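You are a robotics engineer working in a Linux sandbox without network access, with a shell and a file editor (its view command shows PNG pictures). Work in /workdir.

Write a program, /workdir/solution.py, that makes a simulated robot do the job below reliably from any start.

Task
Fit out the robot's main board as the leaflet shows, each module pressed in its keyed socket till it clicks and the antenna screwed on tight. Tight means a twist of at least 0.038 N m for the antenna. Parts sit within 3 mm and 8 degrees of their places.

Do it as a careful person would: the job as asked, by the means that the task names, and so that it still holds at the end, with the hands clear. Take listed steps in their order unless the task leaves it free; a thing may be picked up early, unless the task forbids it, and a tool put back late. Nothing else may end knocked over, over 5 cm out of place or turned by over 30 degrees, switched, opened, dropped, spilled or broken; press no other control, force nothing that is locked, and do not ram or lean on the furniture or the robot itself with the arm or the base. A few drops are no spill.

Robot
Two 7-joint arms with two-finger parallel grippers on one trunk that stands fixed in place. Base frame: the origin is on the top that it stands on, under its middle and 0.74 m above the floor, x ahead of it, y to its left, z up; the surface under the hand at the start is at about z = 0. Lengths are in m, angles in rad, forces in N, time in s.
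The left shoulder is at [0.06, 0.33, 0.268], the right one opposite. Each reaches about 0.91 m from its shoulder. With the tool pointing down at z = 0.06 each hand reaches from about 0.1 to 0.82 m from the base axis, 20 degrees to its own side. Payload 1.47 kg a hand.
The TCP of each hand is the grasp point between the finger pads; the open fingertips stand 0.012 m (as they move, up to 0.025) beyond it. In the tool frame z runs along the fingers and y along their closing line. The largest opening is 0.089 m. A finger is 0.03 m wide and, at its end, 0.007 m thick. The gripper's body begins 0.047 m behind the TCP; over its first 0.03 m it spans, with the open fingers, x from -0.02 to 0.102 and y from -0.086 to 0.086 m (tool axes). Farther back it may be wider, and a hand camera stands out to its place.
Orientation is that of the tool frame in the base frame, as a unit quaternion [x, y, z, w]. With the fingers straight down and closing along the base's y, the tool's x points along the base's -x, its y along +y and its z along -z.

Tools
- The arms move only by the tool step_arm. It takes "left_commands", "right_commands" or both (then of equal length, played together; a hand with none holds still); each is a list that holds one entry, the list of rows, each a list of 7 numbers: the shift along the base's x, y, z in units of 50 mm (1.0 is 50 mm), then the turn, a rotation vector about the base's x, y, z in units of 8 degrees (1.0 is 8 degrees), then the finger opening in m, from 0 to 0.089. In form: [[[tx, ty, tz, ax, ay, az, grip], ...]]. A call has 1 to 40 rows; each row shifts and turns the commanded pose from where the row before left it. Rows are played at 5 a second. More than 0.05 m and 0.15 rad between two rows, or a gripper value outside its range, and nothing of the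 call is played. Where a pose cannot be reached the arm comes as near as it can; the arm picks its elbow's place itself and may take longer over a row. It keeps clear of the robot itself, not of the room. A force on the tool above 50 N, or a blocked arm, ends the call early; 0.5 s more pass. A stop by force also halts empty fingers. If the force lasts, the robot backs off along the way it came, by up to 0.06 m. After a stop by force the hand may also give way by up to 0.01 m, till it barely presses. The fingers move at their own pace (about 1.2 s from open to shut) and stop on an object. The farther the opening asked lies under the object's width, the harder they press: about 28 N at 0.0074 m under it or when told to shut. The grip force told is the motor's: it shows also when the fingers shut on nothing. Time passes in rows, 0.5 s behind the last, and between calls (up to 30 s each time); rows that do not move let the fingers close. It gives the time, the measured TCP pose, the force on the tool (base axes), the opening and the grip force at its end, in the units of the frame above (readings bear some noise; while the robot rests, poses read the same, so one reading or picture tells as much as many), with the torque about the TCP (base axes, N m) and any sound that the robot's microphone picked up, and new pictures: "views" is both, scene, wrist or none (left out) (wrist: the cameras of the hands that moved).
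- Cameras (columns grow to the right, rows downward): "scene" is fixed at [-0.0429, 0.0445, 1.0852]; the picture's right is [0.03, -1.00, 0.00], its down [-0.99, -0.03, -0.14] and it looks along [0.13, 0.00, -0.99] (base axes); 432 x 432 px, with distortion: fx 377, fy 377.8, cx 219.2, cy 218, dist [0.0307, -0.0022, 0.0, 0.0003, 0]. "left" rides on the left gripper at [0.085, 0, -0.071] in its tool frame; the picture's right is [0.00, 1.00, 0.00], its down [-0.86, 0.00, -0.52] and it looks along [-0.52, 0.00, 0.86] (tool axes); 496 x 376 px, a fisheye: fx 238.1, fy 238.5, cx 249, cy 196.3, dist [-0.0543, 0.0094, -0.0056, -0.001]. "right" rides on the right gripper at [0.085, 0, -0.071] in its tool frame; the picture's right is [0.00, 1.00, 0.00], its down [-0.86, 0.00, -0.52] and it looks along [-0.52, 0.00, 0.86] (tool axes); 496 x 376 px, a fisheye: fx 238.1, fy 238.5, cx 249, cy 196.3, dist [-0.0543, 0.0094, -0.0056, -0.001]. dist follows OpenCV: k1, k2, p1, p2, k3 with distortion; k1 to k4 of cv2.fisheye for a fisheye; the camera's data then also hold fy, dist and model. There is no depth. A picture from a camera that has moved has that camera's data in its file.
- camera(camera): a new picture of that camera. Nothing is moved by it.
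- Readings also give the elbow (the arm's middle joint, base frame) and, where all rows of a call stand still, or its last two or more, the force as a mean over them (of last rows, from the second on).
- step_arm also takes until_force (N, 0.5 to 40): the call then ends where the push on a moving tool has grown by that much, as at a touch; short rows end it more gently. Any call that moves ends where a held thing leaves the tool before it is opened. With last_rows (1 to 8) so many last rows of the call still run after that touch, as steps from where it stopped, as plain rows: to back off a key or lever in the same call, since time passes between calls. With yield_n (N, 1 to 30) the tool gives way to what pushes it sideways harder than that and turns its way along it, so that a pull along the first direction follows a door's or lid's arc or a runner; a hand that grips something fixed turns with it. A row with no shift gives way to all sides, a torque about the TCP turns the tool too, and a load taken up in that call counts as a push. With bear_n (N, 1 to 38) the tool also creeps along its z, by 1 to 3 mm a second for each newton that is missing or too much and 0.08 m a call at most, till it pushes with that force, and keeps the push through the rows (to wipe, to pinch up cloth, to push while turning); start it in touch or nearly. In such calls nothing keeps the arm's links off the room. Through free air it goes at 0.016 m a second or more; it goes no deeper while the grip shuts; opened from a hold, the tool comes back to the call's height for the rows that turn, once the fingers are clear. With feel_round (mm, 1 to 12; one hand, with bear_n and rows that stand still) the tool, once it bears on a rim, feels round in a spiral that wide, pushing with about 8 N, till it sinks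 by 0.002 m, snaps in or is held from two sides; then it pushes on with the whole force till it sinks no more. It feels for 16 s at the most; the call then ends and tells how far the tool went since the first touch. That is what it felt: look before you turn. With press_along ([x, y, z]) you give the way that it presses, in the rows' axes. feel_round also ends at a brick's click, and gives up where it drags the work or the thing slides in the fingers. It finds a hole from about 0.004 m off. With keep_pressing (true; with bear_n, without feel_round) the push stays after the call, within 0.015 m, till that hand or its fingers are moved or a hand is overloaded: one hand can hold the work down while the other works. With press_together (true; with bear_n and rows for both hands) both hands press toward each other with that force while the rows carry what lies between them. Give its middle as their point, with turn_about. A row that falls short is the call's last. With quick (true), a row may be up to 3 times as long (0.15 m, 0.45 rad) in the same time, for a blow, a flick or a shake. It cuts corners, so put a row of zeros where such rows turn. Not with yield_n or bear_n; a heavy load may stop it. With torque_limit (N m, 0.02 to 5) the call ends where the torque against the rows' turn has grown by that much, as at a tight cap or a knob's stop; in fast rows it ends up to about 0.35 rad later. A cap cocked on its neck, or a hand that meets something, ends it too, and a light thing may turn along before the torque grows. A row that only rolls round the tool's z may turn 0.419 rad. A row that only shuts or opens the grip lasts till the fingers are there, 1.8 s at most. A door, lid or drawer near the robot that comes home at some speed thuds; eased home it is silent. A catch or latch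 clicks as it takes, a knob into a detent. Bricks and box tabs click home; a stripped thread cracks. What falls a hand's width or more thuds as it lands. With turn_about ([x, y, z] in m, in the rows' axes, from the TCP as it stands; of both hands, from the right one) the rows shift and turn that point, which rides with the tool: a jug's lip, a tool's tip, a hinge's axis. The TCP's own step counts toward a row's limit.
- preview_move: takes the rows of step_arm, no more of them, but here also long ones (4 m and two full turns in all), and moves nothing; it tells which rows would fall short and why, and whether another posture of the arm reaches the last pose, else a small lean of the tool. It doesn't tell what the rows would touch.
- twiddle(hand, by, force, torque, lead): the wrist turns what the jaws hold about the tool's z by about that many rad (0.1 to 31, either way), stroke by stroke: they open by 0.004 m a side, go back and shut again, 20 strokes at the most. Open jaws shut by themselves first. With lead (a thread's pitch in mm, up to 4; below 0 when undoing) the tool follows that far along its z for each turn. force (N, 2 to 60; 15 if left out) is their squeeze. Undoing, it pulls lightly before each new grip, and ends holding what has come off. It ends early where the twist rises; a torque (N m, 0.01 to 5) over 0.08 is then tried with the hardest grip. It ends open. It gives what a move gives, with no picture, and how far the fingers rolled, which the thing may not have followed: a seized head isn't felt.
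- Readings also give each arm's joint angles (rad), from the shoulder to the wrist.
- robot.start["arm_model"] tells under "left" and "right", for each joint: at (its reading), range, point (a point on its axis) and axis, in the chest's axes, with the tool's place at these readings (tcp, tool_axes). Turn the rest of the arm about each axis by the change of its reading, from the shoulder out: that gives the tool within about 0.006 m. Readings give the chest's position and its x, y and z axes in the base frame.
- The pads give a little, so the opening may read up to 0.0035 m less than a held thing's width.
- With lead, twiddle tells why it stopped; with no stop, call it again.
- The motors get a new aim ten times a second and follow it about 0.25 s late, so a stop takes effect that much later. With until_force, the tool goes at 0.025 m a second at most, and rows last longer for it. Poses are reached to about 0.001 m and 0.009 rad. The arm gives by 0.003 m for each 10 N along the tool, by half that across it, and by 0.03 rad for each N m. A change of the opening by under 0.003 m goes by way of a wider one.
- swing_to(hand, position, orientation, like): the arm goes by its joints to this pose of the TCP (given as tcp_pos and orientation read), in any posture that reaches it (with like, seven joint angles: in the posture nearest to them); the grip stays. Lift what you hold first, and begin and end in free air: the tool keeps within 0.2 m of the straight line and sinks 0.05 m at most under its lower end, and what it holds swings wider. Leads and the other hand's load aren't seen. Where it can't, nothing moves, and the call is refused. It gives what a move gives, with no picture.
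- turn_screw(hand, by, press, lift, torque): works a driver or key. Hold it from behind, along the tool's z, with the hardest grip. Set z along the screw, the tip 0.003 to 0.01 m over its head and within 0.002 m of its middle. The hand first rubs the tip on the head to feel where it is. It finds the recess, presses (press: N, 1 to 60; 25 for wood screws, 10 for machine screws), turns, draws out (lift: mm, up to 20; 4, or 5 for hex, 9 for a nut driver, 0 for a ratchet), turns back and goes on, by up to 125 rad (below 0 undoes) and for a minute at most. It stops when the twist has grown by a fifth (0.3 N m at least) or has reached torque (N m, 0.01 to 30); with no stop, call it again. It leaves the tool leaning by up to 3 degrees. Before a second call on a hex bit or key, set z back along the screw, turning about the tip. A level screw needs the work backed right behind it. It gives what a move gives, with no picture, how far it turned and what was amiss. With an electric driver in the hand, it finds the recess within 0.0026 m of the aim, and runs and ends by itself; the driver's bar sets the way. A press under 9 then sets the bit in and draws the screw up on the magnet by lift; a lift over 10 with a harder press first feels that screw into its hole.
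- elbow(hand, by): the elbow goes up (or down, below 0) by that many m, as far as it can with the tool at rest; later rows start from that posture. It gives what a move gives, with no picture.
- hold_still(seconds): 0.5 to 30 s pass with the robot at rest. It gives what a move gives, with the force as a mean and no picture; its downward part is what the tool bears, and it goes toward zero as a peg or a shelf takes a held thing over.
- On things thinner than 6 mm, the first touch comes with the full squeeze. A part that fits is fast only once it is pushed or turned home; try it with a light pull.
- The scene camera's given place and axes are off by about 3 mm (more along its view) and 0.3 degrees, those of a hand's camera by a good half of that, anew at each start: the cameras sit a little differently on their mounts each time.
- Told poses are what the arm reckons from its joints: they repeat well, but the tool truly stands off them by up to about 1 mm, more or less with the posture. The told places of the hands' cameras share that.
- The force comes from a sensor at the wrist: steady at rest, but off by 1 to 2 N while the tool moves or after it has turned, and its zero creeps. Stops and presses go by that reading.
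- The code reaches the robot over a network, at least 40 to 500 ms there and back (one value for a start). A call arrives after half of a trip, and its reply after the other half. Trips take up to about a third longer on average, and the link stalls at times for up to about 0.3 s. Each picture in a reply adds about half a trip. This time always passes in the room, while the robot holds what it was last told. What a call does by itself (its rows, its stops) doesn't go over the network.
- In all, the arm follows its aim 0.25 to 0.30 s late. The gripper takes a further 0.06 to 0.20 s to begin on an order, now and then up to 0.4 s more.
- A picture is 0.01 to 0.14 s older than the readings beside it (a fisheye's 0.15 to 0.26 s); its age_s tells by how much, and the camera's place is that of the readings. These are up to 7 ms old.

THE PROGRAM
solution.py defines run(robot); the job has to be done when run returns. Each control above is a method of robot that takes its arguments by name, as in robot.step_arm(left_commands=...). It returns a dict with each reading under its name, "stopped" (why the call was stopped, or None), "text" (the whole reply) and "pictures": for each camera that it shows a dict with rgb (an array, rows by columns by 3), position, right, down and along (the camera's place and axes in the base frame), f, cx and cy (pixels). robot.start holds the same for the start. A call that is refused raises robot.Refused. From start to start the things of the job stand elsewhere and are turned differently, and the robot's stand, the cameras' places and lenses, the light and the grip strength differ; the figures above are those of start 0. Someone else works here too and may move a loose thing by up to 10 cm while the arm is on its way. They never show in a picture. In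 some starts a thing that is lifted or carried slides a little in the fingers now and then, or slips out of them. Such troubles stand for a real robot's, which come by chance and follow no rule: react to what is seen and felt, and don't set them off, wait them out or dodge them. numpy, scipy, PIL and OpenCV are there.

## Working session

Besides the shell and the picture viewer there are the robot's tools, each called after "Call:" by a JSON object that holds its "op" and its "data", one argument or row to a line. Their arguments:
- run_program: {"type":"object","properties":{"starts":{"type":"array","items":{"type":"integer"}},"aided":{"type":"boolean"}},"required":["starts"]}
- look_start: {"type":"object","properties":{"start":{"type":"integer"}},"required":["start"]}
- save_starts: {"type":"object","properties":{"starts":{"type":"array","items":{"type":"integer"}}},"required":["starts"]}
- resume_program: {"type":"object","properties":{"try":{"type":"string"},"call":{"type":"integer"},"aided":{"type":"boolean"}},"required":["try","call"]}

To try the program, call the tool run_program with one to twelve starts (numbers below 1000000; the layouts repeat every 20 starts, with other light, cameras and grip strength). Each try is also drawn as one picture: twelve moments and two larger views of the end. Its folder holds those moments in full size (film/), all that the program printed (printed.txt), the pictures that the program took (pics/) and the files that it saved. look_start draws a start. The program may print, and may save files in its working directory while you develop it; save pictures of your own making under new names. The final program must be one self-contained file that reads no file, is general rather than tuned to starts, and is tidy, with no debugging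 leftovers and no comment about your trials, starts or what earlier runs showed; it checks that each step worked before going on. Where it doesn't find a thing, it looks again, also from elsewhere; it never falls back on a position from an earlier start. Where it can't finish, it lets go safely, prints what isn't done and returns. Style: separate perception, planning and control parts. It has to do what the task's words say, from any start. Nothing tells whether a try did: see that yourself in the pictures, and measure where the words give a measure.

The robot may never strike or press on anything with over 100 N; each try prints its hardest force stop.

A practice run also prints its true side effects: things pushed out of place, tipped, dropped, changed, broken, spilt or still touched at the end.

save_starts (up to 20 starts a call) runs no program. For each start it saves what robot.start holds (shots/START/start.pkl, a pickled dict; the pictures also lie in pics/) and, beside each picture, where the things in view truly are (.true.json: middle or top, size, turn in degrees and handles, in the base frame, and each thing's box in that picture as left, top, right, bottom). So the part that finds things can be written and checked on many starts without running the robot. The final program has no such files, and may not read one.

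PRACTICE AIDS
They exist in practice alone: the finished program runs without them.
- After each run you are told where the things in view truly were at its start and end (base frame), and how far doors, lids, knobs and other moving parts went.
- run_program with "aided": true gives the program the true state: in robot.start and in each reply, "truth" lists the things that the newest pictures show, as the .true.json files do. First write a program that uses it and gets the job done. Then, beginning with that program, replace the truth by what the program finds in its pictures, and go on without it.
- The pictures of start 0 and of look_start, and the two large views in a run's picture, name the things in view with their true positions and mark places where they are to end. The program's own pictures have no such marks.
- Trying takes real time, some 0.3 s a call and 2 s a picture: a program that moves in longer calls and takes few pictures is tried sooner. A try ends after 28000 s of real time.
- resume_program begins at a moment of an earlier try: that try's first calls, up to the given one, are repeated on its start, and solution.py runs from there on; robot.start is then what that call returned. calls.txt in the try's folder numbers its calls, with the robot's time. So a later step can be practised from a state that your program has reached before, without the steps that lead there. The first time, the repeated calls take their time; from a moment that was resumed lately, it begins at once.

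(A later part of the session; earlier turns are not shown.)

```bash
cd /workdir && sed -n '1,400p' mem.log | awk 'NR%42<=6' | cut -c1-120 | head -30; cat src/50_motion_planning.py src/55_grasp_planning.py
```

```text
10:31:09
Mem:            3984         344        3577          13         292        3640
  RSS %CPU CMD
13972  0.3 /process_api --firecracker-init --addr 0.0.0.0:2024 --max-ws-buffer-size 32768 --block-lo
 5128  0.0 bash /dev/fd/3
10:38:09
Mem:            3984        1787        2018          13         409        2197
  RSS %CPU CMD
10:45:09
Mem:            3984        1846        1797          13         574        2138
  RSS %CPU CMD
10:52:09
Mem:            3984        1132        2618          13         468        2852
  RSS %CPU CMD
 5128  0.0 bash /dev/fd/3
10:59:10
Mem:            3984         354        3157          13         707        3630
# ======================================================================================
# Planning: postures, routes and camera places
# ======================================================================================

ROW_SHIFT, ROW_TURN = 0.045, 0.14
JOINT_MARGIN = np.array([0.15, 0.1, 0.15, 0.06, 0.2, 0.1, 0.2])
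STRAIGHT_WRIST, STRAIGHT_ELBOW = 0.2, 0.75
TRAVEL_GAP = 0.02


class Kinematics:
    """One arm's joints, as robot.start describes them."""

    def __init__(self, model, chest):
        self.zero = np.array(model['at'])
        self.range = np.array(model['range'])
        self.points = chest(np.array(model['point']))
        self.axes = unit(np.array(model['axis']) @ chest.R.T)
        u, _, vt = np.linalg.svd(np.array(model['tool_axes']).T)
        self.tool = chest @ Pose(u @ vt, model['tcp'])
        self.foot = self.points[0] * (1, 1, 0)
        upper_arm = self.forward(np.array([0, 0.5, 0, 2, 0, 1, 0]))[1][2] - self.points[0]
        self.heading = math.atan2(upper_arm[1], upper_arm[0])
        self.outward = math.copysign(65 * DEG, self.foot[1])
        self.parking_place = self.foot + rotation(Z * self.outward) @ X * 0.42 + 0.33 * Z
        self.parked_blocks = self.blocks(self.posture(Pose(tool_rotation(self.outward + math.pi), self.parking_place)))

    def forward(self, joints):
        """The tool's pose, and a point on each joint's axis with that axis."""
        R, shift, points, axes = np.eye(3), np.zeros(3), np.empty((7, 3)), np.empty((7, 3))
        for i, (point, axis, angle) in enumerate(zip(self.points, self.axes, joints - self.zero)):
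            points[i], axes[i] = R @ point + shift, R @ axis
            R = R @ rotation(axis * angle)
            shift = points[i] - R @ point
        return Pose(R, shift) @ self.tool, points, axes

    def azimuth(self, point):
        return math.atan2(point[1] - self.foot[1], point[0] - self.foot[0])

    def radius(self, points):
        return np.linalg.norm((points - self.foot)[..., :2], axis=-1)

    def solve(self, joints, goal, free=slice(None), rounds=6):
        """The joints nearest to the given ones that reach the goal, or None."""
        joints = joints.copy()
        for _ in range(rounds):
            tool, points, axes = self.forward(joints)
            error = np.r_[goal.p - tool.p, rotation_vector(goal.R @ tool.R.T)]
            if np.abs(error).max() < 5e-4:
                return joints
            jacobian = np.vstack([np.cross(axes, tool.p - points).T, axes.T])[:, free]
            step = jacobian.T @ np.linalg.solve(jacobian @ jacobian.T + 1e-5 * np.eye(6), error)
            joints[free] += step / max(1.0, np.abs(step).max() / 0.4)
        return None

    def ease(self, joints):
        """How far the joints keep from their limits and from straightness: under 0 is too near."""
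        room = np.minimum(joints - self.range[:, 0], self.range[:, 1] - joints) / JOINT_MARGIN
        return min(room.min(), joints[5] / STRAIGHT_WRIST, 1 + (joints[3] - STRAIGHT_ELBOW) / 0.3) - 1

    def posture(self, tool):
        """The elbow-up joints for a tool pose, or None where the arm cannot take it with ease."""
        wrist = tool(-0.247 * Z)
        if not 0.17 < self.radius(wrist) < 0.78:
            return None
        joints = np.array([(self.azimuth(wrist) - self.heading) * self.axes[0, 2], 0.2, 0, 2.1, 0, 0.85, 0])
        guess, _, axes = self.forward(joints)
        joints[6] = wrap(yaw_and_lean(tool.R)[0] - yaw_and_lean(guess.R)[0]) * np.sign(axes[6, 2])
        joints = self.solve(joints, tool, free=[0, 1, 3, 4, 5, 6], rounds=14)
        if joints is None:
            return None
        joints[6] = wrap(joints[6])
        return joints if self.ease(joints) > 0 else None

    def strain(self, tool, obstacles):
        """A cost for holding the tool there; infinite where the arm cannot, or its forearm is not clear."""
        joints = self.posture(tool)
        if joints is None or self.forearm(joints).clearance(obstacles) < 0.015:
            return math.inf
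        return 0.4 * max(0.0, 2 - self.ease(joints))

    def follow(self, joints, poses):
        """The joints at each pose of a path, moved as little as can be, as the robot does."""
        trail, least = [], min(-0.6, self.ease(joints) - 0.1)
        for pose in poses:
            moved = self.solve(joints, pose)
            if moved is None or np.abs(moved - joints).max() > 0.7 or self.ease(moved) < least:
                return None
            joints = moved
            trail.append(joints)
        return trail

    def forearm(self, joints):
        points = self.forward(joints)[1]
        wrist, elbow = points[5], points[3]
        return Body([(wrist, 0.075), (np.linspace(wrist, elbow, 6), 0.06)])

    def blocks(self, joints):
        """The whole arm, as an obstacle to the other one."""
        tool, points, _ = self.forward(joints)
        shoulder, elbow, wrist = points[0], points[3], points[5]
        return [Block.rod(shoulder - 0.07 * Z, shoulder + 0.07 * Z, 0.115), Block.rod(shoulder, elbow, 0.11),
                Block.rod(elbow, wrist, 0.1), Block.rod(tool(-0.32 * Z), tool(0.03 * Z), 0.115)]

    def parking_pose(self, tool):
        """Out to the arm's own side, with the wrist rolled about as it is now."""
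        roll = wrap(yaw_and_lean(tool.R)[0] - self.azimuth(tool.p) - math.pi)
        return Pose(tool_rotation(np.clip(roll, -2, 2) + self.outward + math.pi), self.parking_place)

    def line(self, start, goal, joints=None, shift=ROW_SHIFT):
        """Poses along a straight move. The tool turns the way that keeps the last joint in range."""
        (yaw, lean), (goal_yaw, goal_lean) = yaw_and_lean(start.R), yaw_and_lean(goal.R)
        turn = wrap(goal_yaw - yaw)
        final = None if joints is None else self.posture(goal)
        if final is not None:
            sense = np.sign(self.forward(joints)[2][6, 2])
            wanted = (final[6] - joints[6]) * sense + self.azimuth(goal.p) - self.azimuth(start.p)
            turn += 2 * math.pi * round((wanted - turn) / (2 * math.pi))
        count = math.ceil(max(1, norm(goal.p - start.p) / shift, (abs(turn) + norm(goal_lean - lean)) / ROW_TURN))
        return [Pose(tool_rotation(yaw + t * turn, lean + t * (goal_lean - lean)), start.p + t * (goal.p - start.p))
                for t in np.arange(1, count + 1) / count]


def via_points(kinematics, start, goal, exits, entries):
    """Ways to get from one tool pose to another, the simplest first."""
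    yield []
    for out, into in sorted(itertools.product(exits, entries), key=lambda ends: exits.index(ends[0]) + entries.index(ends[1])):
        heights = sorted({max(out.p[2], into.p[2], height) for height in (0, 0.11, 0.15, 0.22, 0.33)})
        lifted = [[pose.shifted(Z * (height - pose.p[2])) for pose in (out, into)] for height in heights]
        for first, last in lifted:
            yield [out, first, last, into]
        for first, last in lifted[-3:]:
            upright = [Pose(tool_rotation(yaw_and_lean(pose.R)[0]), pose.p) for pose in (first, last)]
            yield [out, first, *upright, last, into]
            halfway = (kinematics.azimuth(start.p) + kinematics.azimuth(goal.p)) / 2
            for radius, aside in ((0.4, 0), (0.3, 0), (0.4, 0.5), (0.4, -0.5), (0.5, 0)):
                place = kinematics.foot + rotation(Z * (halfway + aside)) @ X * radius + Z * first.p[2]
                yield [out, first, *(Pose(pose.R, place) for pose in upright), last, into]


def doorsteps(pose, clear, body, obstacles):
    """Poses near an end of a route from which to go up: the end itself, and those with more room."""
    ways = [-pose.R[:, 2], *OUTLOOKS[(OUTLOOKS[:, 2] > 0.1) & (OUTLOOKS[:, 2] < 0.9)][::2]]
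    steps = [pose.shifted(0.08 * way) for way in ways if all(clear(pose.shifted(t * way)) for t in (0.08, 0.04, 0.02, 0.01))]
    roomiest = sorted(steps, key=lambda step: -min(body.clearance(obstacles, step.shifted(z * Z), 0.07) for z in (0, 0.1)))
    return [pose] + steps[:1] + [step for step in roomiest[:1] if step is not steps[0]]


def plan_routes(kinematics, joints, start, goal, body, obstacles, then=()):
    """Yield clear routes, each a list of straight legs of poses, from which the arm can go on through `then`."""
    ends = [(pose.p, body.clearance(obstacles, pose) - 1.5 * MM) for pose in (start, goal)]
    least = min(0.005, kinematics.forearm(joints).clearance(obstacles) - 0.005)

    def clear(pose):
        gaps = [gap + 0.12 * max(0.0, norm(pose.p - end) - 0.025) for end, gap in ends]
        return body.clears(obstacles, pose, min(TRAVEL_GAP, *gaps))

    plain = via_points(kinematics, start, goal, [start], [goal])
    devious = (vias for _ in [0] for vias in via_points(
        kinematics, start, goal, *(doorsteps(pose, clear, body, obstacles) for pose in (start, goal))))
    for vias in itertools.chain(itertools.islice(plain, 6), devious):
        legs, here, now = [], start, joints
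        for there in vias + [goal]:
            if norm(there.p - here.p) < 0.2 * MM and here.angle_to(there) < 0.1 * DEG:
                continue
            poses = kinematics.line(here, there, now)
            between = (a.shifted((b.p - a.p) * t) for a, b in zip([here] + poses, poses) for t in (0.25, 0.5, 0.75))
            trail = kinematics.follow(now, poses) if all(map(clear, itertools.chain(poses, between))) else None
            if trail is None or any(kinematics.forearm(q).clearance(obstacles) < least for q in trail):
                break
            legs.append(poses)
            here, now = there, trail[-1]
        else:
            if kinematics.follow(now, then) is not None:
                yield legs


@functools.lru_cache(maxsize=None)
def camera_places():
    """Ways to face a target: the tool's yaw and rotation, the direction to the camera, a cost."""
    rays = unit([(right, down, 1) for right in (-0.7, -0.35, 0, 0.35, 0.7) for down in (-0.6, -0.4, -0.2)])
    places = []
    for yaw, pitch in itertools.product(np.arange(0, 360, 30) * DEG, np.array([0, -20, 20, -35]) * DEG):
        R = tool_rotation(yaw, rotation(Z * yaw) @ Y * pitch)
        places += [(yaw, R, -R @ CAMERA_MOUNT.R @ ray, abs(pitch) + abs(ray[0])) for ray in rays]
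    return [np.array(column) for column in zip(*[place for place in places if place[2][2] > math.cos(55 * DEG)])]


def plan_views(kinematics, tool, body, target, distance, cameras, obstacles, screens):
    """Yield (cost, tool pose) for seeing a target from another side than the cameras so far did."""
    yaws, rotations, sides, costs = (np.concatenate([column] * 3) for column in camera_places())
    farther = np.repeat([1, 1.3, 1.7], len(yaws) // 3)
    places = target + sides * (distance * farther)[:, None] - rotations @ CAMERA_MOUNT.p
    offsets = places - kinematics.foot
    rolls = wrap(yaws - np.arctan2(offsets[:, 1], offsets[:, 0]) + math.pi)
    turns = np.abs(rolls - wrap(yaw_and_lean(tool.R)[0] - kinematics.azimuth(tool.p) + math.pi))
    if len(cameras):
        novelty = np.arccos(np.minimum((sides @ unit(np.array(cameras) - target).T).max(axis=1), 1))
        costs = costs + 5 * np.maximum(0, 1 - novelty / (55 * DEG))
    else:
        costs = costs + 4 * np.maximum(0, 0.85 - sides[:, 2])
    wrists = kinematics.radius(places - 0.247 * rotations[:, :, 2])
    costs = costs + 3 * (farther - 1) + 0.5 * turns + np.linalg.norm(places - tool.p, axis=1)
    costs = costs + 12 * np.maximum(0, np.abs(wrists - 0.45) - 0.17)
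    possible = (obstacles.distances(places).min(axis=0) > 0.03) & (np.abs(rolls) < 2.85) & (np.abs(wrists - 0.47) < 0.27)
    for i in np.flatnonzero(possible)[np.argsort(costs[possible])]:
        pose = Pose(rotations[i], places[i])
        sight = target + np.arange(0.018, distance * farther[i], 0.004)[:, None] * sides[i]
        if (body.clears(obstacles, pose, TRAVEL_GAP) and screens.distances(sight).min() > 0.004
                and kinematics.strain(pose, obstacles) < 0.7):
            yield costs[i], pose
# ======================================================================================
# Planning: how to take hold of a part, and where to bring it
# ======================================================================================

LEAST_GAP, PLANNED_GAP, AMPLE_GAP = 0.4 * MM, 1.2 * MM, 6 * MM
LEAST_BITE = 3.2 * MM
FINGER_PLAYS = (7 * MM, 4.5 * MM, 2.5 * MM)
STEEPEST, STEEPEST_SEATING = 61 * DEG, 36 * DEG
MOST_MOVES = 4


@dataclass(eq=False)
class Grasp:
    """The tool's pose in a part's frame, and the faces that it squeezes."""
    tool: Pose
    grip: Grip


@dataclass(eq=False)
class Access:
    """Where the hand takes or leaves a part, how wide it opens there, and its straight way out."""
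    tool: Pose
    opening: float
    way_out: np.ndarray

    @property
    def outside(self):
        return self.tool.shifted(self.way_out)


@dataclass(eq=False)
class Pick:
    arm: Kinematics
    grasp: Grasp
    access: Access
    moves: int


@dataclass(eq=False)
class Drop:
    """Where a held part is to go: into a seat, or else onto the mat."""
    pose: Pose
    access: Access
    seat: int | None = None


def cheapest_first(candidates, complete, slack=0.0):
    """Yield (cost, result) by rising cost. Candidates are (cost so far, item); `complete` gives the rest."""
    done = []
    for count, (bound, item) in enumerate(sorted(candidates, key=lambda candidate: candidate[0])):
        while done and done[0][0] <= bound + slack:
            yield heapq.heappop(done)[::2]
        extra, result = complete(item)
        if extra < math.inf:
            heapq.heappush(done, (bound + extra, count, result))
    yield from (entry[::2] for entry in sorted(done))


def cheapest(options):
    return next(options, (math.inf, None))


def gap_cost(gap):
    return 1.2 * MM / np.clip(gap, 0.1 * MM, AMPLE_GAP) - 0.2


def tilt_of(tool):
    return angle_between(tool.R[:, 2], -Z)


def tool_turns(grip):
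    """The tool's rotations in the part's frame that close along the grip's axis."""
    closing, a, b = np.roll(rotation(Z * grip.turn), -grip.axis, axis=1).T
    for angle, y in itertools.product(np.arange(0, 360, 5) * DEG, (closing, -closing)):
        z = math.cos(angle) * a + math.sin(angle) * b
        yield np.array([np.cross(y, z), y, z]).T


@functools.lru_cache(maxsize=None)
def stages(kind):
    """The ways to put a part down, in groups: those from which it takes one move to seat it, two, and so on."""
    def linked(downs, goals, grips):
        return [down for down in downs if any(
            angle_between(down, goal) < 105 * DEG and max(abs(down @ grip.closing), abs(goal @ grip.closing)) < 0.3
            for goal in goals for grip in grips)]

    left = [down for down in kind.rests[1:] if kind.rests_firmly(down)]
    groups = [[-Z] if kind.stands else linked(left, [-Z], [grip for grip in kind.grips if grip.seats])]
    while groups[-1]:
        left = [down for down in left if all(down is not other for other in groups[-1])]
        groups.append(linked(left, groups[-1], kind.grips))
    return groups[:-1]


def holds(grip, R, poses, seating):
    """(cost, place of the TCP) for a tool turned by R, with its fingertips above z = 0 in all poses."""
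    x, y, z = (grip.face @ R).T
    tips, middles = (grid.ravel() for grid in np.meshgrid(z.min() + np.arange(4, 24, 1.25) * MM,
                                                          x.mean() + np.arange(-20, 21, 2) * MM))
    inward = np.minimum(PAD_HALF_WIDTH - np.abs(x - middles[:, None]), tips[:, None] - z)
    bite, touching = inward.max(axis=1), inward > 0
    share = touching / np.maximum(touching.sum(axis=1, keepdims=True), 1)
    centre = share @ grip.face
    span = np.sqrt(np.maximum(share @ (grip.face ** 2).sum(axis=1) - (centre ** 2).sum(axis=1), 0))
    fingertips = np.c_[middles, np.full(len(tips), y[0]), tips] @ R.T
    sweep = np.array([PAD_HALF_WIDTH, grip.width / 2 + 7 * MM, 0])
    gaps = np.array([pose(fingertips)[:, 2] - np.abs(pose.R[2] @ R) @ sweep for pose in poses])
    costs = (8 * MM / np.clip(bite, MM, 14 * MM) + 3 * MM / np.clip(span, MM, 7 * MM) + gap_cost(gaps).sum(axis=0)
             + np.abs(centre @ R[:, 0] - middles) / (40 * MM) + seating * np.linalg.norm(centre[:, :2], axis=1) / (5 * MM))
    usable = (bite > LEAST_BITE * (1 + seating / 2)) & (gaps.min(axis=0) > PLANNED_GAP)
    return zip(costs[usable], (fingertips - R[:, 2] * fingertip(grip.width))[usable])


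def plan_access(kind, pose, grasp, obstacles, least=PLANNED_GAP):
    """The best way for the hand in to a part at a pose, and out with it: (cost, Access)."""
    tool, width = pose @ grasp.tool, grasp.grip.width
    gap = hand_body(width).clearance(obstacles, tool, AMPLE_GAP, least)
    if gap < least:
        return math.inf, None
    tips = tool([(x, 0, fingertip(width)) for x in (-PAD_HALF_WIDTH, PAD_HALF_WIDTH)])
    rubbing = min(kind.body.clearance(obstacles, pose), MM) - 1.5 * MM

    def complete(choice):
        play, way = choice
        length = max(0.02, (pose(kind.hull) @ way).max() - (tips @ way).min() + 0.008)
        open_gap, body = gap, hand_body(width + 2 * play)
        for shift in np.linspace(0, length, 4)[:, None] * way:
            open_gap = body.clearance(obstacles, tool.shifted(shift), open_gap, least)
            if open_gap < least or not kind.body.clears(obstacles, pose.shifted(shift / 2), rubbing):
                return math.inf, None
        return gap_cost(open_gap), Access(tool, width + 2 * play, length * way)

    ways = [(0.0, unit(Z - tool.R[:, 1] * tool.R[2, 1]))] + [(0.2, -tool.R[:, 2])] * (tilt_of(tool) > 12 * DEG)
    return cheapest(cheapest_first([(cost + 2.5 * MM / play - 0.35, (play, way))
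                                    for play in FINGER_PLAYS for cost, way in ways], complete))


def squeezed(grasp):
    """The grasp as it ends up once the pads have shut: the part is centred and lies flat on them."""
    grip, part = grasp.grip, grasp.tool.inverse
    centre, axis = part(grip.face.mean(axis=0)), part.R @ grip.closing
    return Grasp(part.turned(swing(axis, Y * np.sign(axis[1])), centre).shifted(-Y * centre[1]).inverse, grip)


class Planner:
    """Plans the handling of one part. A move is one pick and one drop; the last drop seats it."""

    def __init__(self, world, part, at_hand=None):
        self.world, self.part, self.kind, self.at_hand = world, part, part.kind, at_hand
        self.obstacles = {arm: world.obstacles(arm, [part]) for arm in world.arms}
        self.own_blocks = Obstacles(part.kind.blocks)
        self.effort = 0

    def rests_for(self, moves):
        """How to put the part down if it is to be seated in that many moves, this one included."""
        groups = stages(self.kind)
        return groups[min(moves - 2, len(groups) - 1)] if moves else self.kind.rests

    def picks(self, pose, moves, tries=6):
        """Yield picks of the part at a pose after which it can be seated in so many moves, best first."""
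        goals = ([Pose(p=-Z * (PLUG_LENGTH if self.kind is not ANTENNA else MM))] if moves == 1
                 else [self.kind.resting(down, 0, 0, 0) for down in self.rests_for(moves)])
        candidates = []
        for grip in self.kind.grips:
            for R, goal in itertools.product(tool_turns(grip), goals if grip.seats or moves > 1 else []):
                tilts = np.arccos(np.clip([-pose.R[2] @ R[:, 2], -goal.R[2] @ R[:, 2]], -1, 1))
                if tilts[0] < STEEPEST and tilts[1] < (STEEPEST_SEATING - 5 * DEG if moves == 1 else STEEPEST):
                    cost = 0.8 * (tilts ** 2).sum() + (moves == 1) * 5 * tilts[1] + 0.3 * (not grip.seats)
                    candidates += [(cost + 0.3 * (arm is not self.at_hand), (arm, grip, R, goal)) for arm in self.world.arms]
        options = cheapest_first(candidates, lambda choice: self.best_hold(pose, moves, *choice), slack=1.6)
        for _, pick in itertools.islice(options, tries):
            if next(self.drops(pick.arm, pick.grasp, moves), None):
                yield pick

    def best_hold(self, pose, moves, arm, grip, R, goal):
        """With the tool turned by R in the part's frame: (cost, Pick)."""
        obstacles, middle = self.obstacles[arm], Pose(R, grip.face.mean(axis=0) - 0.025 * R[:, 2])
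        strain = arm.strain(pose @ middle, obstacles) if self.effort < 40000 else math.inf
        seats = []
        if moves == 1 and strain < math.inf:
            strains = [(arm.strain(seat @ middle, obstacles), seat) for _, seat in self.seats()]
            seats = [seat for cost, seat in sorted(strains, key=lambda pair: pair[0]) if cost < math.inf]
            strain += min(cost for cost, _ in strains)
        self.effort += 5
        if strain == math.inf:
            return math.inf, None
        hand, floor = hand_body(grip.width), Obstacles([TABLE_BLOCK.placed(goal.inverse)])

        def complete(place):
            self.effort += 1
            grasp = Grasp(Pose(R, place), grip)
            cost, access = plan_access(self.kind, pose, grasp, obstacles)
            if not (access and hand.clears(floor, grasp.tool, PLANNED_GAP) and hand.clears(self.own_blocks, grasp.tool, -MM)):
                return math.inf, None
            cost = max(0.0, cost - gap_cost(hand.clearance(Obstacles([TABLE_BLOCK]), access.tool)))
            if seats:
                self.effort += 2
                costs = (plan_access(self.kind, seat, grasp, obstacles)[0] for seat in seats)
                cost += next((cost for cost in costs if cost < math.inf), math.inf)
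            return cost, Pick(arm, grasp, access, moves)

        cost, pick = cheapest(cheapest_first(holds(grip, R, (pose, goal), moves == 1), complete, slack=0.25))
        return cost + strain, pick

    def seats(self):
        return [(seat, self.world.seat_pose(self.kind, seat) @ twin)
                for seat in self.world.free_seats(self.kind) for twin in self.kind.twins]

    def drop_at(self, arm, grasp, gap, pose, seat=None):
        """(cost, Drop) for bringing the held part to a pose."""
        self.effort += 5
        obstacles, tool = self.obstacles[arm], pose @ grasp.tool
        strain = arm.strain(tool, obstacles)
        cost, access = plan_access(self.kind, pose, grasp, obstacles, gap) if strain < math.inf else (math.inf, None)
        if not access:
            return math.inf, None
        return cost + max(strain, arm.strain(access.outside, obstacles)), Drop(pose, access, seat)

    def drops(self, arm, grasp, moves, gap=PLANNED_GAP, tries=6):
        """Yield drops of the held part after which it can be seated in time, best first. 0 moves: any drop."""
        if moves == 1:
            if grasp.grip.seats and tilt_of(grasp.tool) < STEEPEST_SEATING:
                options = cheapest_first([(0.0, choice) for choice in self.seats()],
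                                         lambda choice: self.drop_at(arm, grasp, gap, choice[1], choice[0]))
                yield from (drop for _, drop in options)
            return
        candidates, table = [], Obstacles([TABLE_BLOCK])
        for down in self.rests_for(moves):
            tool = self.kind.resting(down, 0, 0, 0) @ grasp.tool
            if tilt_of(tool) < STEEPEST + 5 * DEG and hand_body(grasp.grip.width).clears(table, tool, gap):
                wobble = 0.0 if moves or self.kind.rests_firmly(down) else 2.0
                candidates += [(cost + wobble + tilt_of(tool), (down, *spot[:2], yaw * DEG))
                               for cost, spot in self.spots(arm, moves == 2) for yaw in range(0, 360, 30)]
        options = cheapest_first(candidates, lambda choice: self.drop_at(arm, grasp, gap, self.kind.resting(*choice)), slack=0.5)
        for _, drop in itertools.islice(options, tries):
            if not moves or next(self.picks(drop.pose, moves - 1, tries=2), None):
                yield drop

    @functools.lru_cache(maxsize=8)
    def spots(self, arm, for_seating):
        """(cost, place) of roomy spots on the mat, within easy reach of this arm and of one that can seat the part."""
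        places, top = MAP[::5, ::5].reshape(-1, 3) + 0.005 * Z, self.world.table.prisms[0]
        inside = (top.offsets[:-2] - places @ top.normals[:-2].T).min(axis=1)
        room = np.minimum(Obstacles(self.world.blocks([self.part])[1:]).distances(places).min(axis=0), inside - 0.03)
        stretch = {other: np.maximum(0, np.abs(other.radius(places) - 0.45) - 0.1) / 0.12 for other in self.world.arms}
        seaters = [other for other in self.world.arms if not for_seating
                   or any(abs(other.radius(seat.p) - 0.46) < 0.25 for _, seat in self.seats())]
        worst = np.maximum(stretch[arm], np.min([stretch[other] for other in seaters or [arm]], axis=0))
        headroom = Obstacles(self.world.furniture()).distances(places + 0.08 * Z).min(axis=0)
        costs = (0.1 / np.clip(room, 0.001, 0.09) + 0.3 / np.clip(headroom, 0.001, 0.2) + 1.5 * worst ** 2
                 + np.linalg.norm(places - self.part.middle, axis=1))
        usable, chosen = (room > self.kind.shape.reach + 0.012) & (worst < 1.3), []
        while usable.any() and len(chosen) < 8:
            best = np.flatnonzero(usable)[np.argmin(costs[usable])]
            chosen.append((costs[best], places[best]))
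            usable &= np.linalg.norm(places - places[best], axis=1) > 0.06
        return chosen

    def plans(self, move_counts):
        """Yield ways to begin, trying each count of moves in turn."""
        for moves in move_counts:
            self.effort = 0
            yield from self.picks(self.part.pose, moves, tries=12 if moves == 1 else 5)


def plan_screwing(world, antenna, at_hand):
    """Yield (arm, grasp, access) for holding the antenna's nut from straight above, best first."""
    grip, options = ANTENNA.grips[0], []
    for arm, yaw in itertools.product(world.arms, np.arange(0, 360, 30) * DEG):
        obstacles = world.obstacles(arm, [antenna])
        tool = Pose(tool_rotation(yaw), antenna.pose.p + Z * (4 * MM + fingertip(grip.width)))
        grasp = Grasp(antenna.pose.inverse @ tool, grip)
        cost = arm.strain(tool, obstacles) + abs(wrap(yaw - arm.azimuth(tool.p) - math.pi)) + (arm is not at_hand)
        if cost < math.inf and hand_body(grip.width + 0.01).clears(obstacles, tool, PLANNED_GAP):
            options.append((cost, arm, grasp, Access(tool, grip.width + 0.012, 0.06 * Z)))
    for _, *option in sorted(options, key=lambda option: option[0]):
        yield option
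```

```bash
cd /workdir && cat src/25_world.py && sed -n '1,420p' src/20_models.py
```

```text
@dataclass(eq=False)
class Part:
    """One thing to fit, and what is known of it. `views` are those taken since it last moved."""
    kind: Kind
    pose: Pose
    views: list = field(default_factory=list)
    doubt: float = 2 * MM
    lead: float = 0.0
    seat: int | None = None
    suspect: bool = False
    false_alarms: int = 0
    failures: int = 0

    @property
    def middle(self):
        return self.pose(self.kind.shape.middle)

    @property
    def blocks(self):
        blocks = [block.placed(self.pose) for block in self.kind.blocks]
        return [Block(b.pose, b.half + self.doubt, b.rounding + self.doubt) for b in blocks]


@dataclass(eq=False)
class World:
    """All that has been found so far."""
    arms: list
    table: Shape | None = None
    bench: Pose | None = None
    leaflet: Pose | None = None
    parts: list = field(default_factory=list)
    hazards: list = field(default_factory=list)

    def seat_pose(self, kind, seat):
        return self.bench @ Pose(p=np.array(kind.seats[seat]) * MM)

    def free_seats(self, kind):
        taken = {part.seat for part in self.parts if part.kind is kind}
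        return [seat for seat in range(len(kind.seats)) if seat not in taken]

    def missing(self):
        """The kinds of which not all have been found."""
        return [kind for kind in STEPS if sum(part.kind is kind for part in self.parts) < len(kind.seats)]

    def loose(self, kind=None):
        return [part for part in self.parts if part.seat is None and kind in (None, part.kind)]

    def seated(self):
        return [part for part in self.parts if part.seat is not None]

    def robot_blocks(self):
        return POLE_BLOCKS + [block.placed(Pose(p=arm.foot)) for arm in self.arms for block in ARM_FOOT_BLOCKS]

    def robot_shape(self):
        return shape_of(self.robot_blocks())

    def things(self, without=()):
        """Everything known that a camera may see, as (shape, pose) pairs."""
        fixed = [(self.table, Pose()), (self.robot_shape, Pose()), (BENCH, self.bench), (LEAFLET, self.leaflet)]
        parts = [(part.kind.shape, part.pose) for part in self.parts if part not in without]
        return [(shape, pose) for shape, pose in fixed + parts if shape and pose and shape not in without]

    def supports(self):
        """What a loose part may rest on."""
        return [TABLE_BLOCK] + [block.placed(self.bench) for block in BENCH_BLOCKS if self.bench]

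    def height_at(self, spot):
        """The height of the mat or the bench at a spot."""
        supports = Obstacles(self.supports())
        above = np.c_[np.tile(spot[:2], (len(supports.p), 1)), supports.p[:, 0, 2]]
        return (supports.p + supports.half)[np.diag(supports.distances(above)) < 0, 0, 2].max()

    def part_blocks(self, without=()):
        return [block for part in self.parts if part not in without for block in part.blocks]

    def furniture(self):
        """The robot's fixed parts and the leaflet. Till that is found, the hands keep above its height."""
        return self.robot_blocks() + [LEAFLET_BLOCK.placed(self.leaflet) if self.leaflet
                                      else TABLE_BLOCK.placed(Pose(p=Z * LEAFLET_HEIGHT))]

    def blocks(self, without=()):
        """Everything known that stands in a hand's way."""
        return self.supports() + self.furniture() + self.hazards + self.part_blocks(without)

    def obstacles(self, arm, without=()):
        """What an arm has to keep clear of, once the other one has gone aside."""
        return Obstacles(self.blocks(without) + self.arms[arm is self.arms[0]].parked_blocks)
# ======================================================================================
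# Models: the shapes of the modules, the bench, the leaflet and the hand
# ======================================================================================

(MAT, WOOD, FOAM, BOARD, PAPER, WHITE, BLACK, GREEN, LIME, ORANGE, PURPLE, RED, BLUE, METAL, FINS,
 GOLD, LABEL, PRINT, FINGER, UNKNOWN) = range(20)


def rectangle(width, length, cut=0.0, at=(0, 0)):
    """A counter-clockwise outline; `cut` takes off the (+x, +y) corner, which is the key."""
    x, y = width / 2, length / 2
    corner = [(x, y - cut), (x - cut, y)] if cut else [(x, y)]
    return np.array([(-x, -y), (x, -y), *corner, (-x, y)]) + at


def disc(radius, sides=24, at=(0, 0), arc=None):
    angles = np.linspace(*arc, sides) if arc else np.arange(sides) * 2 * math.pi / sides
    return radius * np.c_[np.cos(angles), np.sin(angles)] + at


def grown(outline, by):
    """The outline with every side moved outward by the same distance."""
    along = unit(np.roll(outline, -1, axis=0) - outline)
    out = np.c_[along[:, 1], -along[:, 0]]
    before = np.roll(out, 1, axis=0)
    return outline + by * (out + before) / (1 + (out * before).sum(axis=1, keepdims=True))


class Prism:
    """A convex outline drawn out from z = low to high (mm), with the colour of its faces."""

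    def __init__(self, outline, low, high, colour, top=None, pose=None):
        outline, count = np.array(outline, float), len(outline)
        self.corners = (pose or Pose())(np.vstack([np.c_[outline, [z] * count] for z in (low, high)]) * MM)
        ring = list(range(count))
        self.faces = [[i, (i + 1) % count, (i + 1) % count + count, i + count] for i in ring]
        self.faces += [ring[::-1], [i + count for i in ring]]
        self.colours = np.array([colour] * (count + 1) + [colour if top is None else top])
        a, b, c = (self.corners[[face[i] for face in self.faces]] for i in range(3))
        self.normals = unit(np.cross(b - a, c - b) / MM ** 2)
        self.offsets = (self.normals * a).sum(axis=1)
        self.middle = self.corners.mean(axis=0)
        self.reach = np.linalg.norm(self.corners - self.middle, axis=1).max()
        self.edges = [(i, (i + 1) % count, i, count) for i in ring]
        self.edges += [(i + count, (i + 1) % count + count, i, count + 1) for i in ring]
        self.edges += [(i, i + count, i, (i - 1) % count) for i in ring]

    def shifted(self, shift):
        moved = copy.copy(self)
        moved.corners, moved.middle = self.corners + shift, self.middle + shift
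        moved.offsets = self.offsets + self.normals @ shift
        return moved

    def holds(self, points):
        return (points @ self.normals.T < self.offsets).all(axis=1)

    def cast(self, origin, rays):
        """For each ray the distance at which it enters (inf if it misses) and the face there."""
        slopes = rays @ self.normals.T
        slopes[slopes == 0] = 1e-12
        reached = (self.offsets - self.normals @ origin) / slopes
        entering = np.where(slopes < 0, reached, -np.inf)
        face = entering.argmax(axis=1)
        depth = entering[np.arange(len(rays)), face]
        hit = (depth > 0) & (depth < np.where(slopes > 0, reached, np.inf).min(axis=1))
        return np.where(hit, depth, np.inf), face


def rays_near(origin, rays, middle, reach):
    """The indices of the rays that pass through a sphere."""
    way = middle - origin
    if norm(way) <= reach:
        return np.arange(len(rays))
    return np.flatnonzero(rays @ way > math.sqrt(way @ way - reach ** 2))


def spread_directions(count):
    z = 1 - (2 * np.arange(count) + 1) / count
    angles = np.arange(count) * math.pi * (3 - math.sqrt(5))
    return np.c_[np.sqrt(1 - z * z) * np.cos(angles), np.sqrt(1 - z * z) * np.sin(angles), z]


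OUTLOOKS = spread_directions(160)


class Shape:
    """A rigid thing made of prisms."""

    def __init__(self, prisms):
        self.prisms = prisms
        self.corners = np.vstack([prism.corners for prism in prisms])
        self.middle = (self.corners.min(axis=0) + self.corners.max(axis=0)) / 2
        self.reach = np.linalg.norm(self.corners - self.middle, axis=1).max()

    def cast(self, origin, rays):
        """Depth, colour and face normal where each ray first meets the shape."""
        depth, colour, normal = np.full(len(rays), np.inf), np.full(len(rays), UNKNOWN), np.zeros((len(rays), 3))
        near = rays_near(origin, rays, self.middle, self.reach)
        near_rays = rays[near]
        for prism in self.prisms if len(near) else ():
            chosen = rays_near(origin, near_rays, prism.middle, prism.reach)
            if len(chosen):
                found, face = prism.cast(origin, near_rays[chosen])
                first = found < depth[near[chosen]]
                chosen, face = near[chosen[first]], face[first]
                depth[chosen], colour[chosen], normal[chosen] = found[first], prism.colours[face], prism.normals[face]
        return depth, colour, normal

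    def edges(self):
        """Both ends of every edge, and the normals of the two faces that meet in it."""
        return np.array([(p.corners[a], p.corners[b], p.normals[f], p.normals[g])
                         for p in self.prisms for a, b, f, g in p.edges])

    @functools.lru_cache(maxsize=None)
    def skin(self, spacing):
        """Points spread evenly on the outside: places, normals, colours and the area of each."""
        found = []
        for prism in self.prisms:
            for face, normal, colour in zip(prism.faces, prism.normals, prism.colours):
                corners = prism.corners[face]
                axes = np.array([unit(corners[1] - corners[0]), unit(np.cross(normal, corners[1] - corners[0]))])
                flat = (corners - corners[0]) @ axes.T
                low, size = flat.min(axis=0), np.ptp(flat, axis=0)
                counts = np.maximum(1, np.round(size / spacing)).astype(int)
                cells = (np.indices(counts).reshape(2, -1).T + 0.5) / counts
                points = corners[0] + (low + cells * size) @ axes
                keep = prism.holds(points - 0.01 * MM * normal)
                for other in self.prisms:
                    keep &= ~other.holds(points + 0.1 * MM * normal)
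                found += [(*point, *normal, colour, np.prod(size / counts)) for point in points[keep]]
        found = np.array(found)
        return found[:, :3], found[:, 3:6], found[:, 6].astype(int), found[:, 7]

    @functools.lru_cache(maxsize=None)
    def exposure(self, spacing):
        """For each of the OUTLOOKS, which skin points the shape itself does not hide."""
        points = self.skin(spacing)[0]
        eyes = self.middle + OUTLOOKS * 6 * self.reach
        return np.array([self.cast(eye, unit(points - eye))[0] > np.linalg.norm(points - eye, axis=1) - 0.2 * MM
                         for eye in eyes])


def shape_of(blocks):
    """Blocks as something to see, of no known colour."""
    return Shape([Prism(disc(b.half[0] / MM * 1.03, 12) if b.rounding else rectangle(*2 * b.half[:2] / MM),
                        -b.half[2] / MM, b.half[2] / MM, UNKNOWN, pose=b.pose) for b in blocks])


def socket_walls(plug, at, low, high):
    inner, outer = grown(plug, 0.3) + at, grown(plug, 2.8) + at
    return [Prism([inner[i - 1], outer[i - 1], outer[i], inner[i]], low, high, WHITE) for i in range(len(plug))]


@dataclass(eq=False)
class Grip:
    """A box (mm) in the thing's frame, turned by `turn`, that the pads can squeeze along `axis`."""
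    axis: int
    low: tuple
    high: tuple
    turn: float = 0.0
    seats: bool = True

    @property
    def width(self):
        return (self.high[self.axis] - self.low[self.axis]) * MM

    @property
    def closing(self):
        return rotation(Z * self.turn)[:, self.axis]

    @property
    def round(self):
        """Whether the pads touch along a line only."""
        return np.subtract(self.high, self.low).min() <= 2 and self.high[2] - self.low[2] > 2

    def face(self):
        """Points on the squeezed faces, midway between them."""
        spans = [np.linspace(a, b, math.ceil((b - a) / 2) + 1) for a, b in zip(self.low, self.high)]
        spans[self.axis] = [np.mean(spans[self.axis])]
        return np.array(list(itertools.product(*spans))) @ rotation(Z * self.turn).T * MM


@dataclass(eq=False)
class Kind:
    """A kind of thing to fit. Its origin is the middle of its plug's underside, z is up.

    `marks` are the colours that give it away. It `stands` if it can be set down on its plug. Turned
    by one of its `twins` it still fits its socket; turned by one of its `lookalikes` it does not,
    but looks much the same.
    """
    name: str
    shape: Shape
    blocks: list
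    grips: list
    seats: list
    marks: tuple
    stands: bool = True
    twins: tuple = (Pose(),)
    lookalikes: tuple = (Pose.flat(0, 0, math.pi),)

    def body(self):
        return Body([(np.vstack([self.shape.skin(5 * MM)[0], self.hull]), 0.0)])

    def same_way(self, pose, other):
        """Whether two poses have it turned the same way, as far as its socket cares."""
        return any(pose.angle_to(other @ twin) < 25 * DEG for twin in self.twins)

    def hull(self):
        return self.shape.corners[ConvexHull(self.shape.corners).vertices]

    def centre_of_mass(self):
        points, normals, _, areas = self.shape.skin(2 * MM)
        volumes = ((points - self.shape.middle) * normals).sum(axis=1) * areas
        return self.shape.middle + 0.75 * volumes @ (points - self.shape.middle) / volumes.sum()

    def rests(self):
        """For each way it can lie still on a flat top, the direction in its frame that is down."""
        hull, downs = ConvexHull(self.hull), [-Z]
        for *normal, offset in hull.equations:
            normal = np.array(normal)
            foot = self.centre_of_mass - (normal @ self.centre_of_mass + offset) * normal
            supported = (hull.equations[:, :3] @ foot + hull.equations[:, 3] < 1e-6).all()
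            if supported and all(angle_between(normal, down) > 4 * DEG for down in downs):
                downs.append(normal)
        return downs

    def rests_firmly(self, down):
        """Whether it falls back to that rest when tipped by some degrees."""
        def height(tip):
            return ((self.hull - self.centre_of_mass) @ rotation(tip) @ down).max()

        return all(height(axis * 10 * DEG) > height(axis * 9 * DEG) for axis in unit(np.cross(down, OUTLOOKS[::7])))

    def resting(self, down, x, y, yaw):
        """Its pose on the mat with that direction down and its middle over (x, y)."""
        R = rotation(Z * yaw) @ rotation(swing(down, -Z))
        middle = R @ self.shape.middle
        return Pose(R, (x - middle[0], y - middle[1], -(self.hull @ R[2]).min()))


def quarter_turns(axis, height=0.0):
    return tuple(Pose().turned(axis * angle * DEG, Z * height * MM) for angle in (90, 180, 270))


PLUG_LENGTH = 6 * MM
GYRO_PLUG = rectangle(8, 16, 4)
LONG_PLUG, SHORT_PLUG = rectangle(4, 36), rectangle(4, 24)
RELAY_PLUG = rectangle(16, 12, 5)
FUSE_PLUG = rectangle(24, 2.2)
CAPACITOR_PLUG = rectangle(14, 14, 5)
DRIVER_PLUG = rectangle(6, 30, 3)
RADIO_PLUG = rectangle(14, 18, 5)

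GYRO = Kind(
    'gyro module',
    Shape([Prism(GYRO_PLUG, 0, 6, BLACK), Prism(rectangle(16, 22, 3.5), 6, 14, WHITE),
           Prism(rectangle(16, 22, 3.5), 14, 15.6, PURPLE), Prism(rectangle(5, 5, at=(0, -2)), 15.6, 16.2, BLACK)]),
    blocks=[Block.between((-8, -11, 0), (8, 11, 16.2))],
    grips=[Grip(0, (-8, -11, 6), (8, 7.5, 15.6)), Grip(1, (-8, -11, 6), (4.5, 11, 15.6)),
           Grip(2, (-4, -8, 0), (4, 8, 16), seats=False)],
    seats=[(0, 4, 27)], marks=(PURPLE, WHITE))

PROCESSOR = Kind(
    'processor board',
    Shape([Prism(LONG_PLUG + (-18, 0), 0, 6, BLACK), Prism(SHORT_PLUG + (18, 0), 0, 6, BLACK),
           Prism(rectangle(8, 40, at=(-18, 0)), 6, 18, BLACK), Prism(rectangle(8, 28, at=(18, 0)), 6, 18, BLACK),
           Prism(rectangle(46, 60), 18, 20, RED), *socket_walls(RADIO_PLUG, (0, 8), 20, 26),
           Prism(rectangle(12, 12, at=(-6, -19)), 20, 21.5, BLACK),
           Prism(rectangle(8, 5, at=(12, -27)), 20, 23, METAL)]),
    blocks=[Block.between((-23, -30, 18), (23, 30, 26)), Block.between((-22, -20, 0), (22, 20, 18))],
    grips=[Grip(0, (-23, -30, 18), (23, 30, 20)), Grip(1, (-23, -30, 18), (23, 30, 20))],
    seats=[(0, 4, 27)], marks=(RED,))

RELAY = Kind(
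    'relay',
    Shape([Prism(RELAY_PLUG, 0, 6, BLACK), Prism(rectangle(22, 18, 4), 6, 28, ORANGE),
           Prism(rectangle(6.2, 4.6, at=(-4.7, -2.1)), 27, 28.1, PRINT),
           Prism([(3.2, -4.4), (4.6, -4.4), (6.2, 0.2), (1.6, 0.2)], 27, 28.1, PRINT)]),
    blocks=[Block.between((-11, -9, 0), (11, 9, 28))],
    grips=[Grip(0, (-11, -9, 6), (11, 5, 28)), Grip(1, (-11, -9, 6), (7, 9, 28)),
           Grip(2, (-8, -6, 0), (8, 6, 28), seats=False)],
    seats=[(36, -58, 27)], marks=(ORANGE,), lookalikes=quarter_turns(Z) + quarter_turns(Y, 17))

FUSE = Kind(
    'fuse',
    Shape([Prism(rectangle(8.5, 2.2, at=(x, 0)), 0, 6, METAL) for x in (-7.75, 7.75)]
          + [Prism(rectangle(3, 3, at=(x, 0)), 27, 28.1, METAL) for x in (-9, 9)]
          + [Prism(rectangle(7, 2.2), 2, 6, LIME), Prism(rectangle(29, 8), 6, 28, LIME)]),
    blocks=[Block.between((-14.5, -4, 0), (14.5, 4, 28))],
    grips=[Grip(1, (-14.5, -4, 6), (14.5, 4, 28)), Grip(0, (-14.5, -4, 6), (14.5, 4, 28), seats=False)],
    seats=[(-36, -60, 27), (0, -60, 27)], marks=(LIME,), stands=False,
    twins=(Pose(), Pose.flat(0, 0, math.pi)), lookalikes=quarter_turns(Y, 17))

CAPACITOR = Kind(
    'capacitor',
    Shape([Prism(CAPACITOR_PLUG, 0, 6, BLACK), Prism(rectangle(24, 24, 5), 6, 9, BLACK),
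           Prism(disc(11.3), 9, 45.8, BLUE), Prism(disc(9), 45.8, 46, METAL),
           Prism(disc(11.5, 4, arc=(25 * DEG, 65 * DEG)), 15, 44, WHITE)]),
    blocks=[Block.between((-12, -12, 0), (12, 12, 9)), Block.between((-11.5, -11.5, 9), (11.5, 11.5, 46), 11.5)],
    grips=[Grip(0, (-11.3, -1, 9), (11.3, 1, 46), turn=angle * DEG) for angle in range(0, 180, 15)],
    seats=[(-24, 64, 27), (24, 64, 27)], marks=(BLUE,), lookalikes=quarter_turns(Z))

DRIVER = Kind(
    'driver card',
    Shape([Prism(DRIVER_PLUG, 0, 6, BLACK), Prism(rectangle(11, 40), 6, 10.5, WHITE),
           Prism(rectangle(1.6, 40, at=(-4.2, 0)), 10.5, 41.6, GREEN),
           Prism(rectangle(8.9, 37.4, at=(1.05, 0)), 12, 41.5, FINS)]
          + [Prism(rectangle(1, 6, at=(-5.5, y)), z - 2.5, z + 2.5, BLACK) for y in (-12, 0, 12) for z in (21, 33)]),
    blocks=[Block.between((-6, -20, 0), (5.5, 20, 41.6))],
    grips=[Grip(0, (-5.7, -19, 12), (5.5, 19, 41.5)), Grip(1, (-5, -20, 12), (5.5, 20, 41.5), seats=False)],
    seats=[(x, y, 27) for x in (-64, 64) for y in (25, -25)], marks=(GREEN, FINS),
    lookalikes=quarter_turns(X, 24))

RADIO = Kind(
    'radio module',
    Shape([Prism(RADIO_PLUG, 0, 6, BLACK), Prism(rectangle(22, 28, 4), 6, 9, GREEN),
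           Prism(rectangle(21.4, 27.4, 4), 9, 18, METAL), Prism(disc(3.1, 12), 18, 26, GOLD),
           Prism(rectangle(17, 5.4, at=(0, -9.3)), 17, 18.1, LABEL)]),
    blocks=[Block.between((-11, -14, 0), (11, 14, 18)), Block.between((-3.5, -3.5, 18), (3.5, 3.5, 26), 3.5)],
    grips=[Grip(0, (-11, -14, 6), (11, 10, 18)), Grip(1, (-11, -14, 6), (7, 14, 18))],
    seats=[(0, 12, 47)], marks=(METAL, GREEN, GOLD, LABEL))

ANTENNA = Kind(
    'antenna',
    Shape([Prism(disc(6.5, 16), 0, 14, BLACK), Prism(disc(4.3, 12), 14, 35, BLACK),
           Prism(disc(3.7, 12), 35, 55, BLACK)]),
    blocks=[Block.between((-6.5, -6.5, 0), (6.5, 6.5, 55), 6.5)],
    grips=[Grip(0, (-6.5, -1, 0), (6.5, 1, 14), turn=angle * DEG) for angle in range(0, 180, 30)],
    seats=[(0, 12, 67)], marks=(BLACK,),
    twins=tuple(Pose.flat(0, 0, angle * DEG) for angle in range(0, 360, 30)), lookalikes=())

# The leaflet's order of work.
STEPS = (GYRO, PROCESSOR, RELAY, FUSE, CAPACITOR, DRIVER, RADIO, ANTENNA)

# The bench is the main board on its base plate with a tray on either side. Its frame has the
# origin on the mat under the board's middle, y toward the capacitor sockets.
ANTENNA_PIN = np.array([299, -28, 11]) * MM
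SOCKETS = ([(LONG_PLUG, (-18, 4)), (SHORT_PLUG, (18, 4))]
           + [(plug, seat[:2]) for plug, kind in ((GYRO_PLUG, GYRO), (RELAY_PLUG, RELAY), (FUSE_PLUG, FUSE),
                                                  (CAPACITOR_PLUG, CAPACITOR), (DRIVER_PLUG, DRIVER))
              for seat in kind.seats])
MAIN_PLATES = [Prism(rectangle(200, 200), 0, 8, WOOD), Prism(disc(90, 36, arc=(-60 * DEG, 240 * DEG)), 24, 26, BOARD)]
PLATES = Shape(MAIN_PLATES + [Prism(rectangle(200, 160, at=(x, 0)), 0, 4, WOOD) for x in (-235, 235)]
               + [Prism(rectangle(176, 136, at=(x, 0)), 4, 10, FOAM) for x in (-235, 235)])
SOCKET_RIMS = Shape([wall for plug, at in SOCKETS for wall in socket_walls(plug, at, 26, 33)]
                    + [Prism(grown(plug, 0.3) + at, 26, 27, BLACK) for plug, at in SOCKETS])
BENCH = Shape(PLATES.prisms + SOCKET_RIMS.prisms)
BENCH_BLOCKS = ([Block.between((-100, -100, -10), (100, 100, 8)), Block.between((-90, -90, 0), (90, 90, 27), 90)]
                + [Block.between((x - 100, -80, -10), (x + 100, 80, 4)) for x in (-235, 235)]
                + [Block.between((x - 88, -68, -10), (x + 88, 68, 10)) for x in (-235, 235)]
                + [Block.between((*(plug.min(axis=0) + at - 3), 20), (*(plug.max(axis=0) + at + 3), 33))
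                   for plug, at in SOCKETS])

# The leaflet leans back on a stand. Its origin is the middle of its foot edge, y points behind it.
LEAFLET_HEIGHT = 0.27
LEAFLET_SLOPE = Pose(rotation(X * 59.5 * DEG), (0, 0, 0.006))
LEAFLET = Shape([Prism(rectangle(420, 297, at=(0, 148.5)), -1, 0, PAPER, pose=LEAFLET_SLOPE)])
LEAFLET_ON_MAT = Shape(LEAFLET.prisms + [Prism(rectangle(660, 60, at=(0, -38)), -1, 0, MAT)]
                       + [Prism(rectangle(115, 140, at=(x, 66)), -1, 0, MAT) for x in (-272, 272)])
LEAFLET_BLOCK = Block.between((-215, -15, -200), (215, 305, 5)).placed(LEAFLET_SLOPE)

# The table top and the robot's own fixed parts: the camera pole and the feet of the two arms.
TABLE_BLOCK = Block.between((-2000, -2000, -100), (2000, 2000, 0))
POLE_BLOCKS = [Block.between((-52, -52, 0), (52, 52, 60), 52), Block.between((-36, -36, 0), (36, 36, 100), 36),
               Block.between((-115, -32, 80), (82, 32, 135)), Block.between((-20, -20, 0), (20, 20, 1000), 20)]
ARM_FOOT_BLOCKS = [Block.between((-66, -66, 0), (66, 66, 14), 66), Block.between((-53, -53, 0), (53, 53, 330), 53),
                   Block.between((-92, -35, 0), (0, 35, 65))]

# The hand, in the tool frame.
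WIDEST_OPENING = 0.089
PAD_HALF_WIDTH = 15 * MM
PAD_LENGTH = 34 * MM
CAMERA_TILT = 31.15 * DEG
CAMERA_MOUNT = Pose(rotation(-Y * CAMERA_TILT) @ rotation(Z * 90 * DEG), (0.085, 0, -0.071))
PALM = (Body.box((-22, -55, -110), (32, 55, -46), 14, 9)
        + Body.box((-40, -50, -152), (40, 50, -100), 20, 14)
        + Body.box((-59, -22, -120), (-25, 22, -80), 14, 8)
        + Body.box((-20, -15, -15), (20, 15, 15), 9, 6).placed(Pose(rotation(-Y * CAMERA_TILT), (0.0905, 0, -0.082)))
        + Body([([(x * MM, 0, (x / 2 - 135) * MM) for x in range(30, 90, 12)], 14 * MM),
                ([(0, 0, -z * MM) for z in range(165, 280, 22)], 50 * MM)]))


def fingertip(opening):
    """How far beyond the TCP the fingertips stand: the fingers swing on an arc."""
    return -0.0299 + math.sqrt(0.055 ** 2 - (opening / 2 - 0.009) ** 2)


@functools.lru_cache(maxsize=None)
def hand_body_mm(opening):
    gap, tip = opening / 2, fingertip(opening * MM) / MM
    finger = (Body.box((-15, gap, tip - 12), (15, gap + 7, tip), 4)
              + Body.box((-15, gap, tip - 38), (15, gap + 7, tip - 12), 6)
              + Body.box((-9, gap + 4, tip - 40), (9, gap + 14, tip - 11), 6, 2)
              + Body.box((-16, gap + 2, tip - 54), (16, gap + 24, tip - 36), 8, 5)
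              + Body.box((-13, gap + 14, tip - 68), (13, gap + 36, tip - 48), 8, 5)
              + Body.box((-11, gap + 30, tip - 95), (11, min(gap + 52, 88), tip - 62), 10, 6))
    return finger + finger.placed(Pose(rotation(Z * math.pi))) + PALM


def hand_body(opening):
    return hand_body_mm(round(opening / MM))


@functools.lru_cache(maxsize=None)
def finger_shapes(opening, margin=0):
    """The two finger plates as the camera sees them, and a cover for the rest of the hand."""
    gap, tip = opening / 2 / MM + 0.65, fingertip(opening) / MM - 1.1
    plates, cover = [], [Prism(rectangle(58, 118, at=(4, 0)), -110, -45, UNKNOWN)]
    for side in (1, -1):
        plates.append(Prism(grown(rectangle(30, 7, at=(0, side * (gap + 3.5))), margin), tip - 37, tip + margin, FINGER))
        cover += [Prism(rectangle(width, far - near, at=(0, side * (gap + (near + far) / 2))), tip - back, tip - front,
                        UNKNOWN) for width, near, far, front, back in
                  ((22, 5, 15, 9, 40), (34, 0, 28, 33, 60), (30, -4, 42, 46, 70), (26, 0, 56, 58, 95))]
    return Shape(plates), Shape(cover)
```

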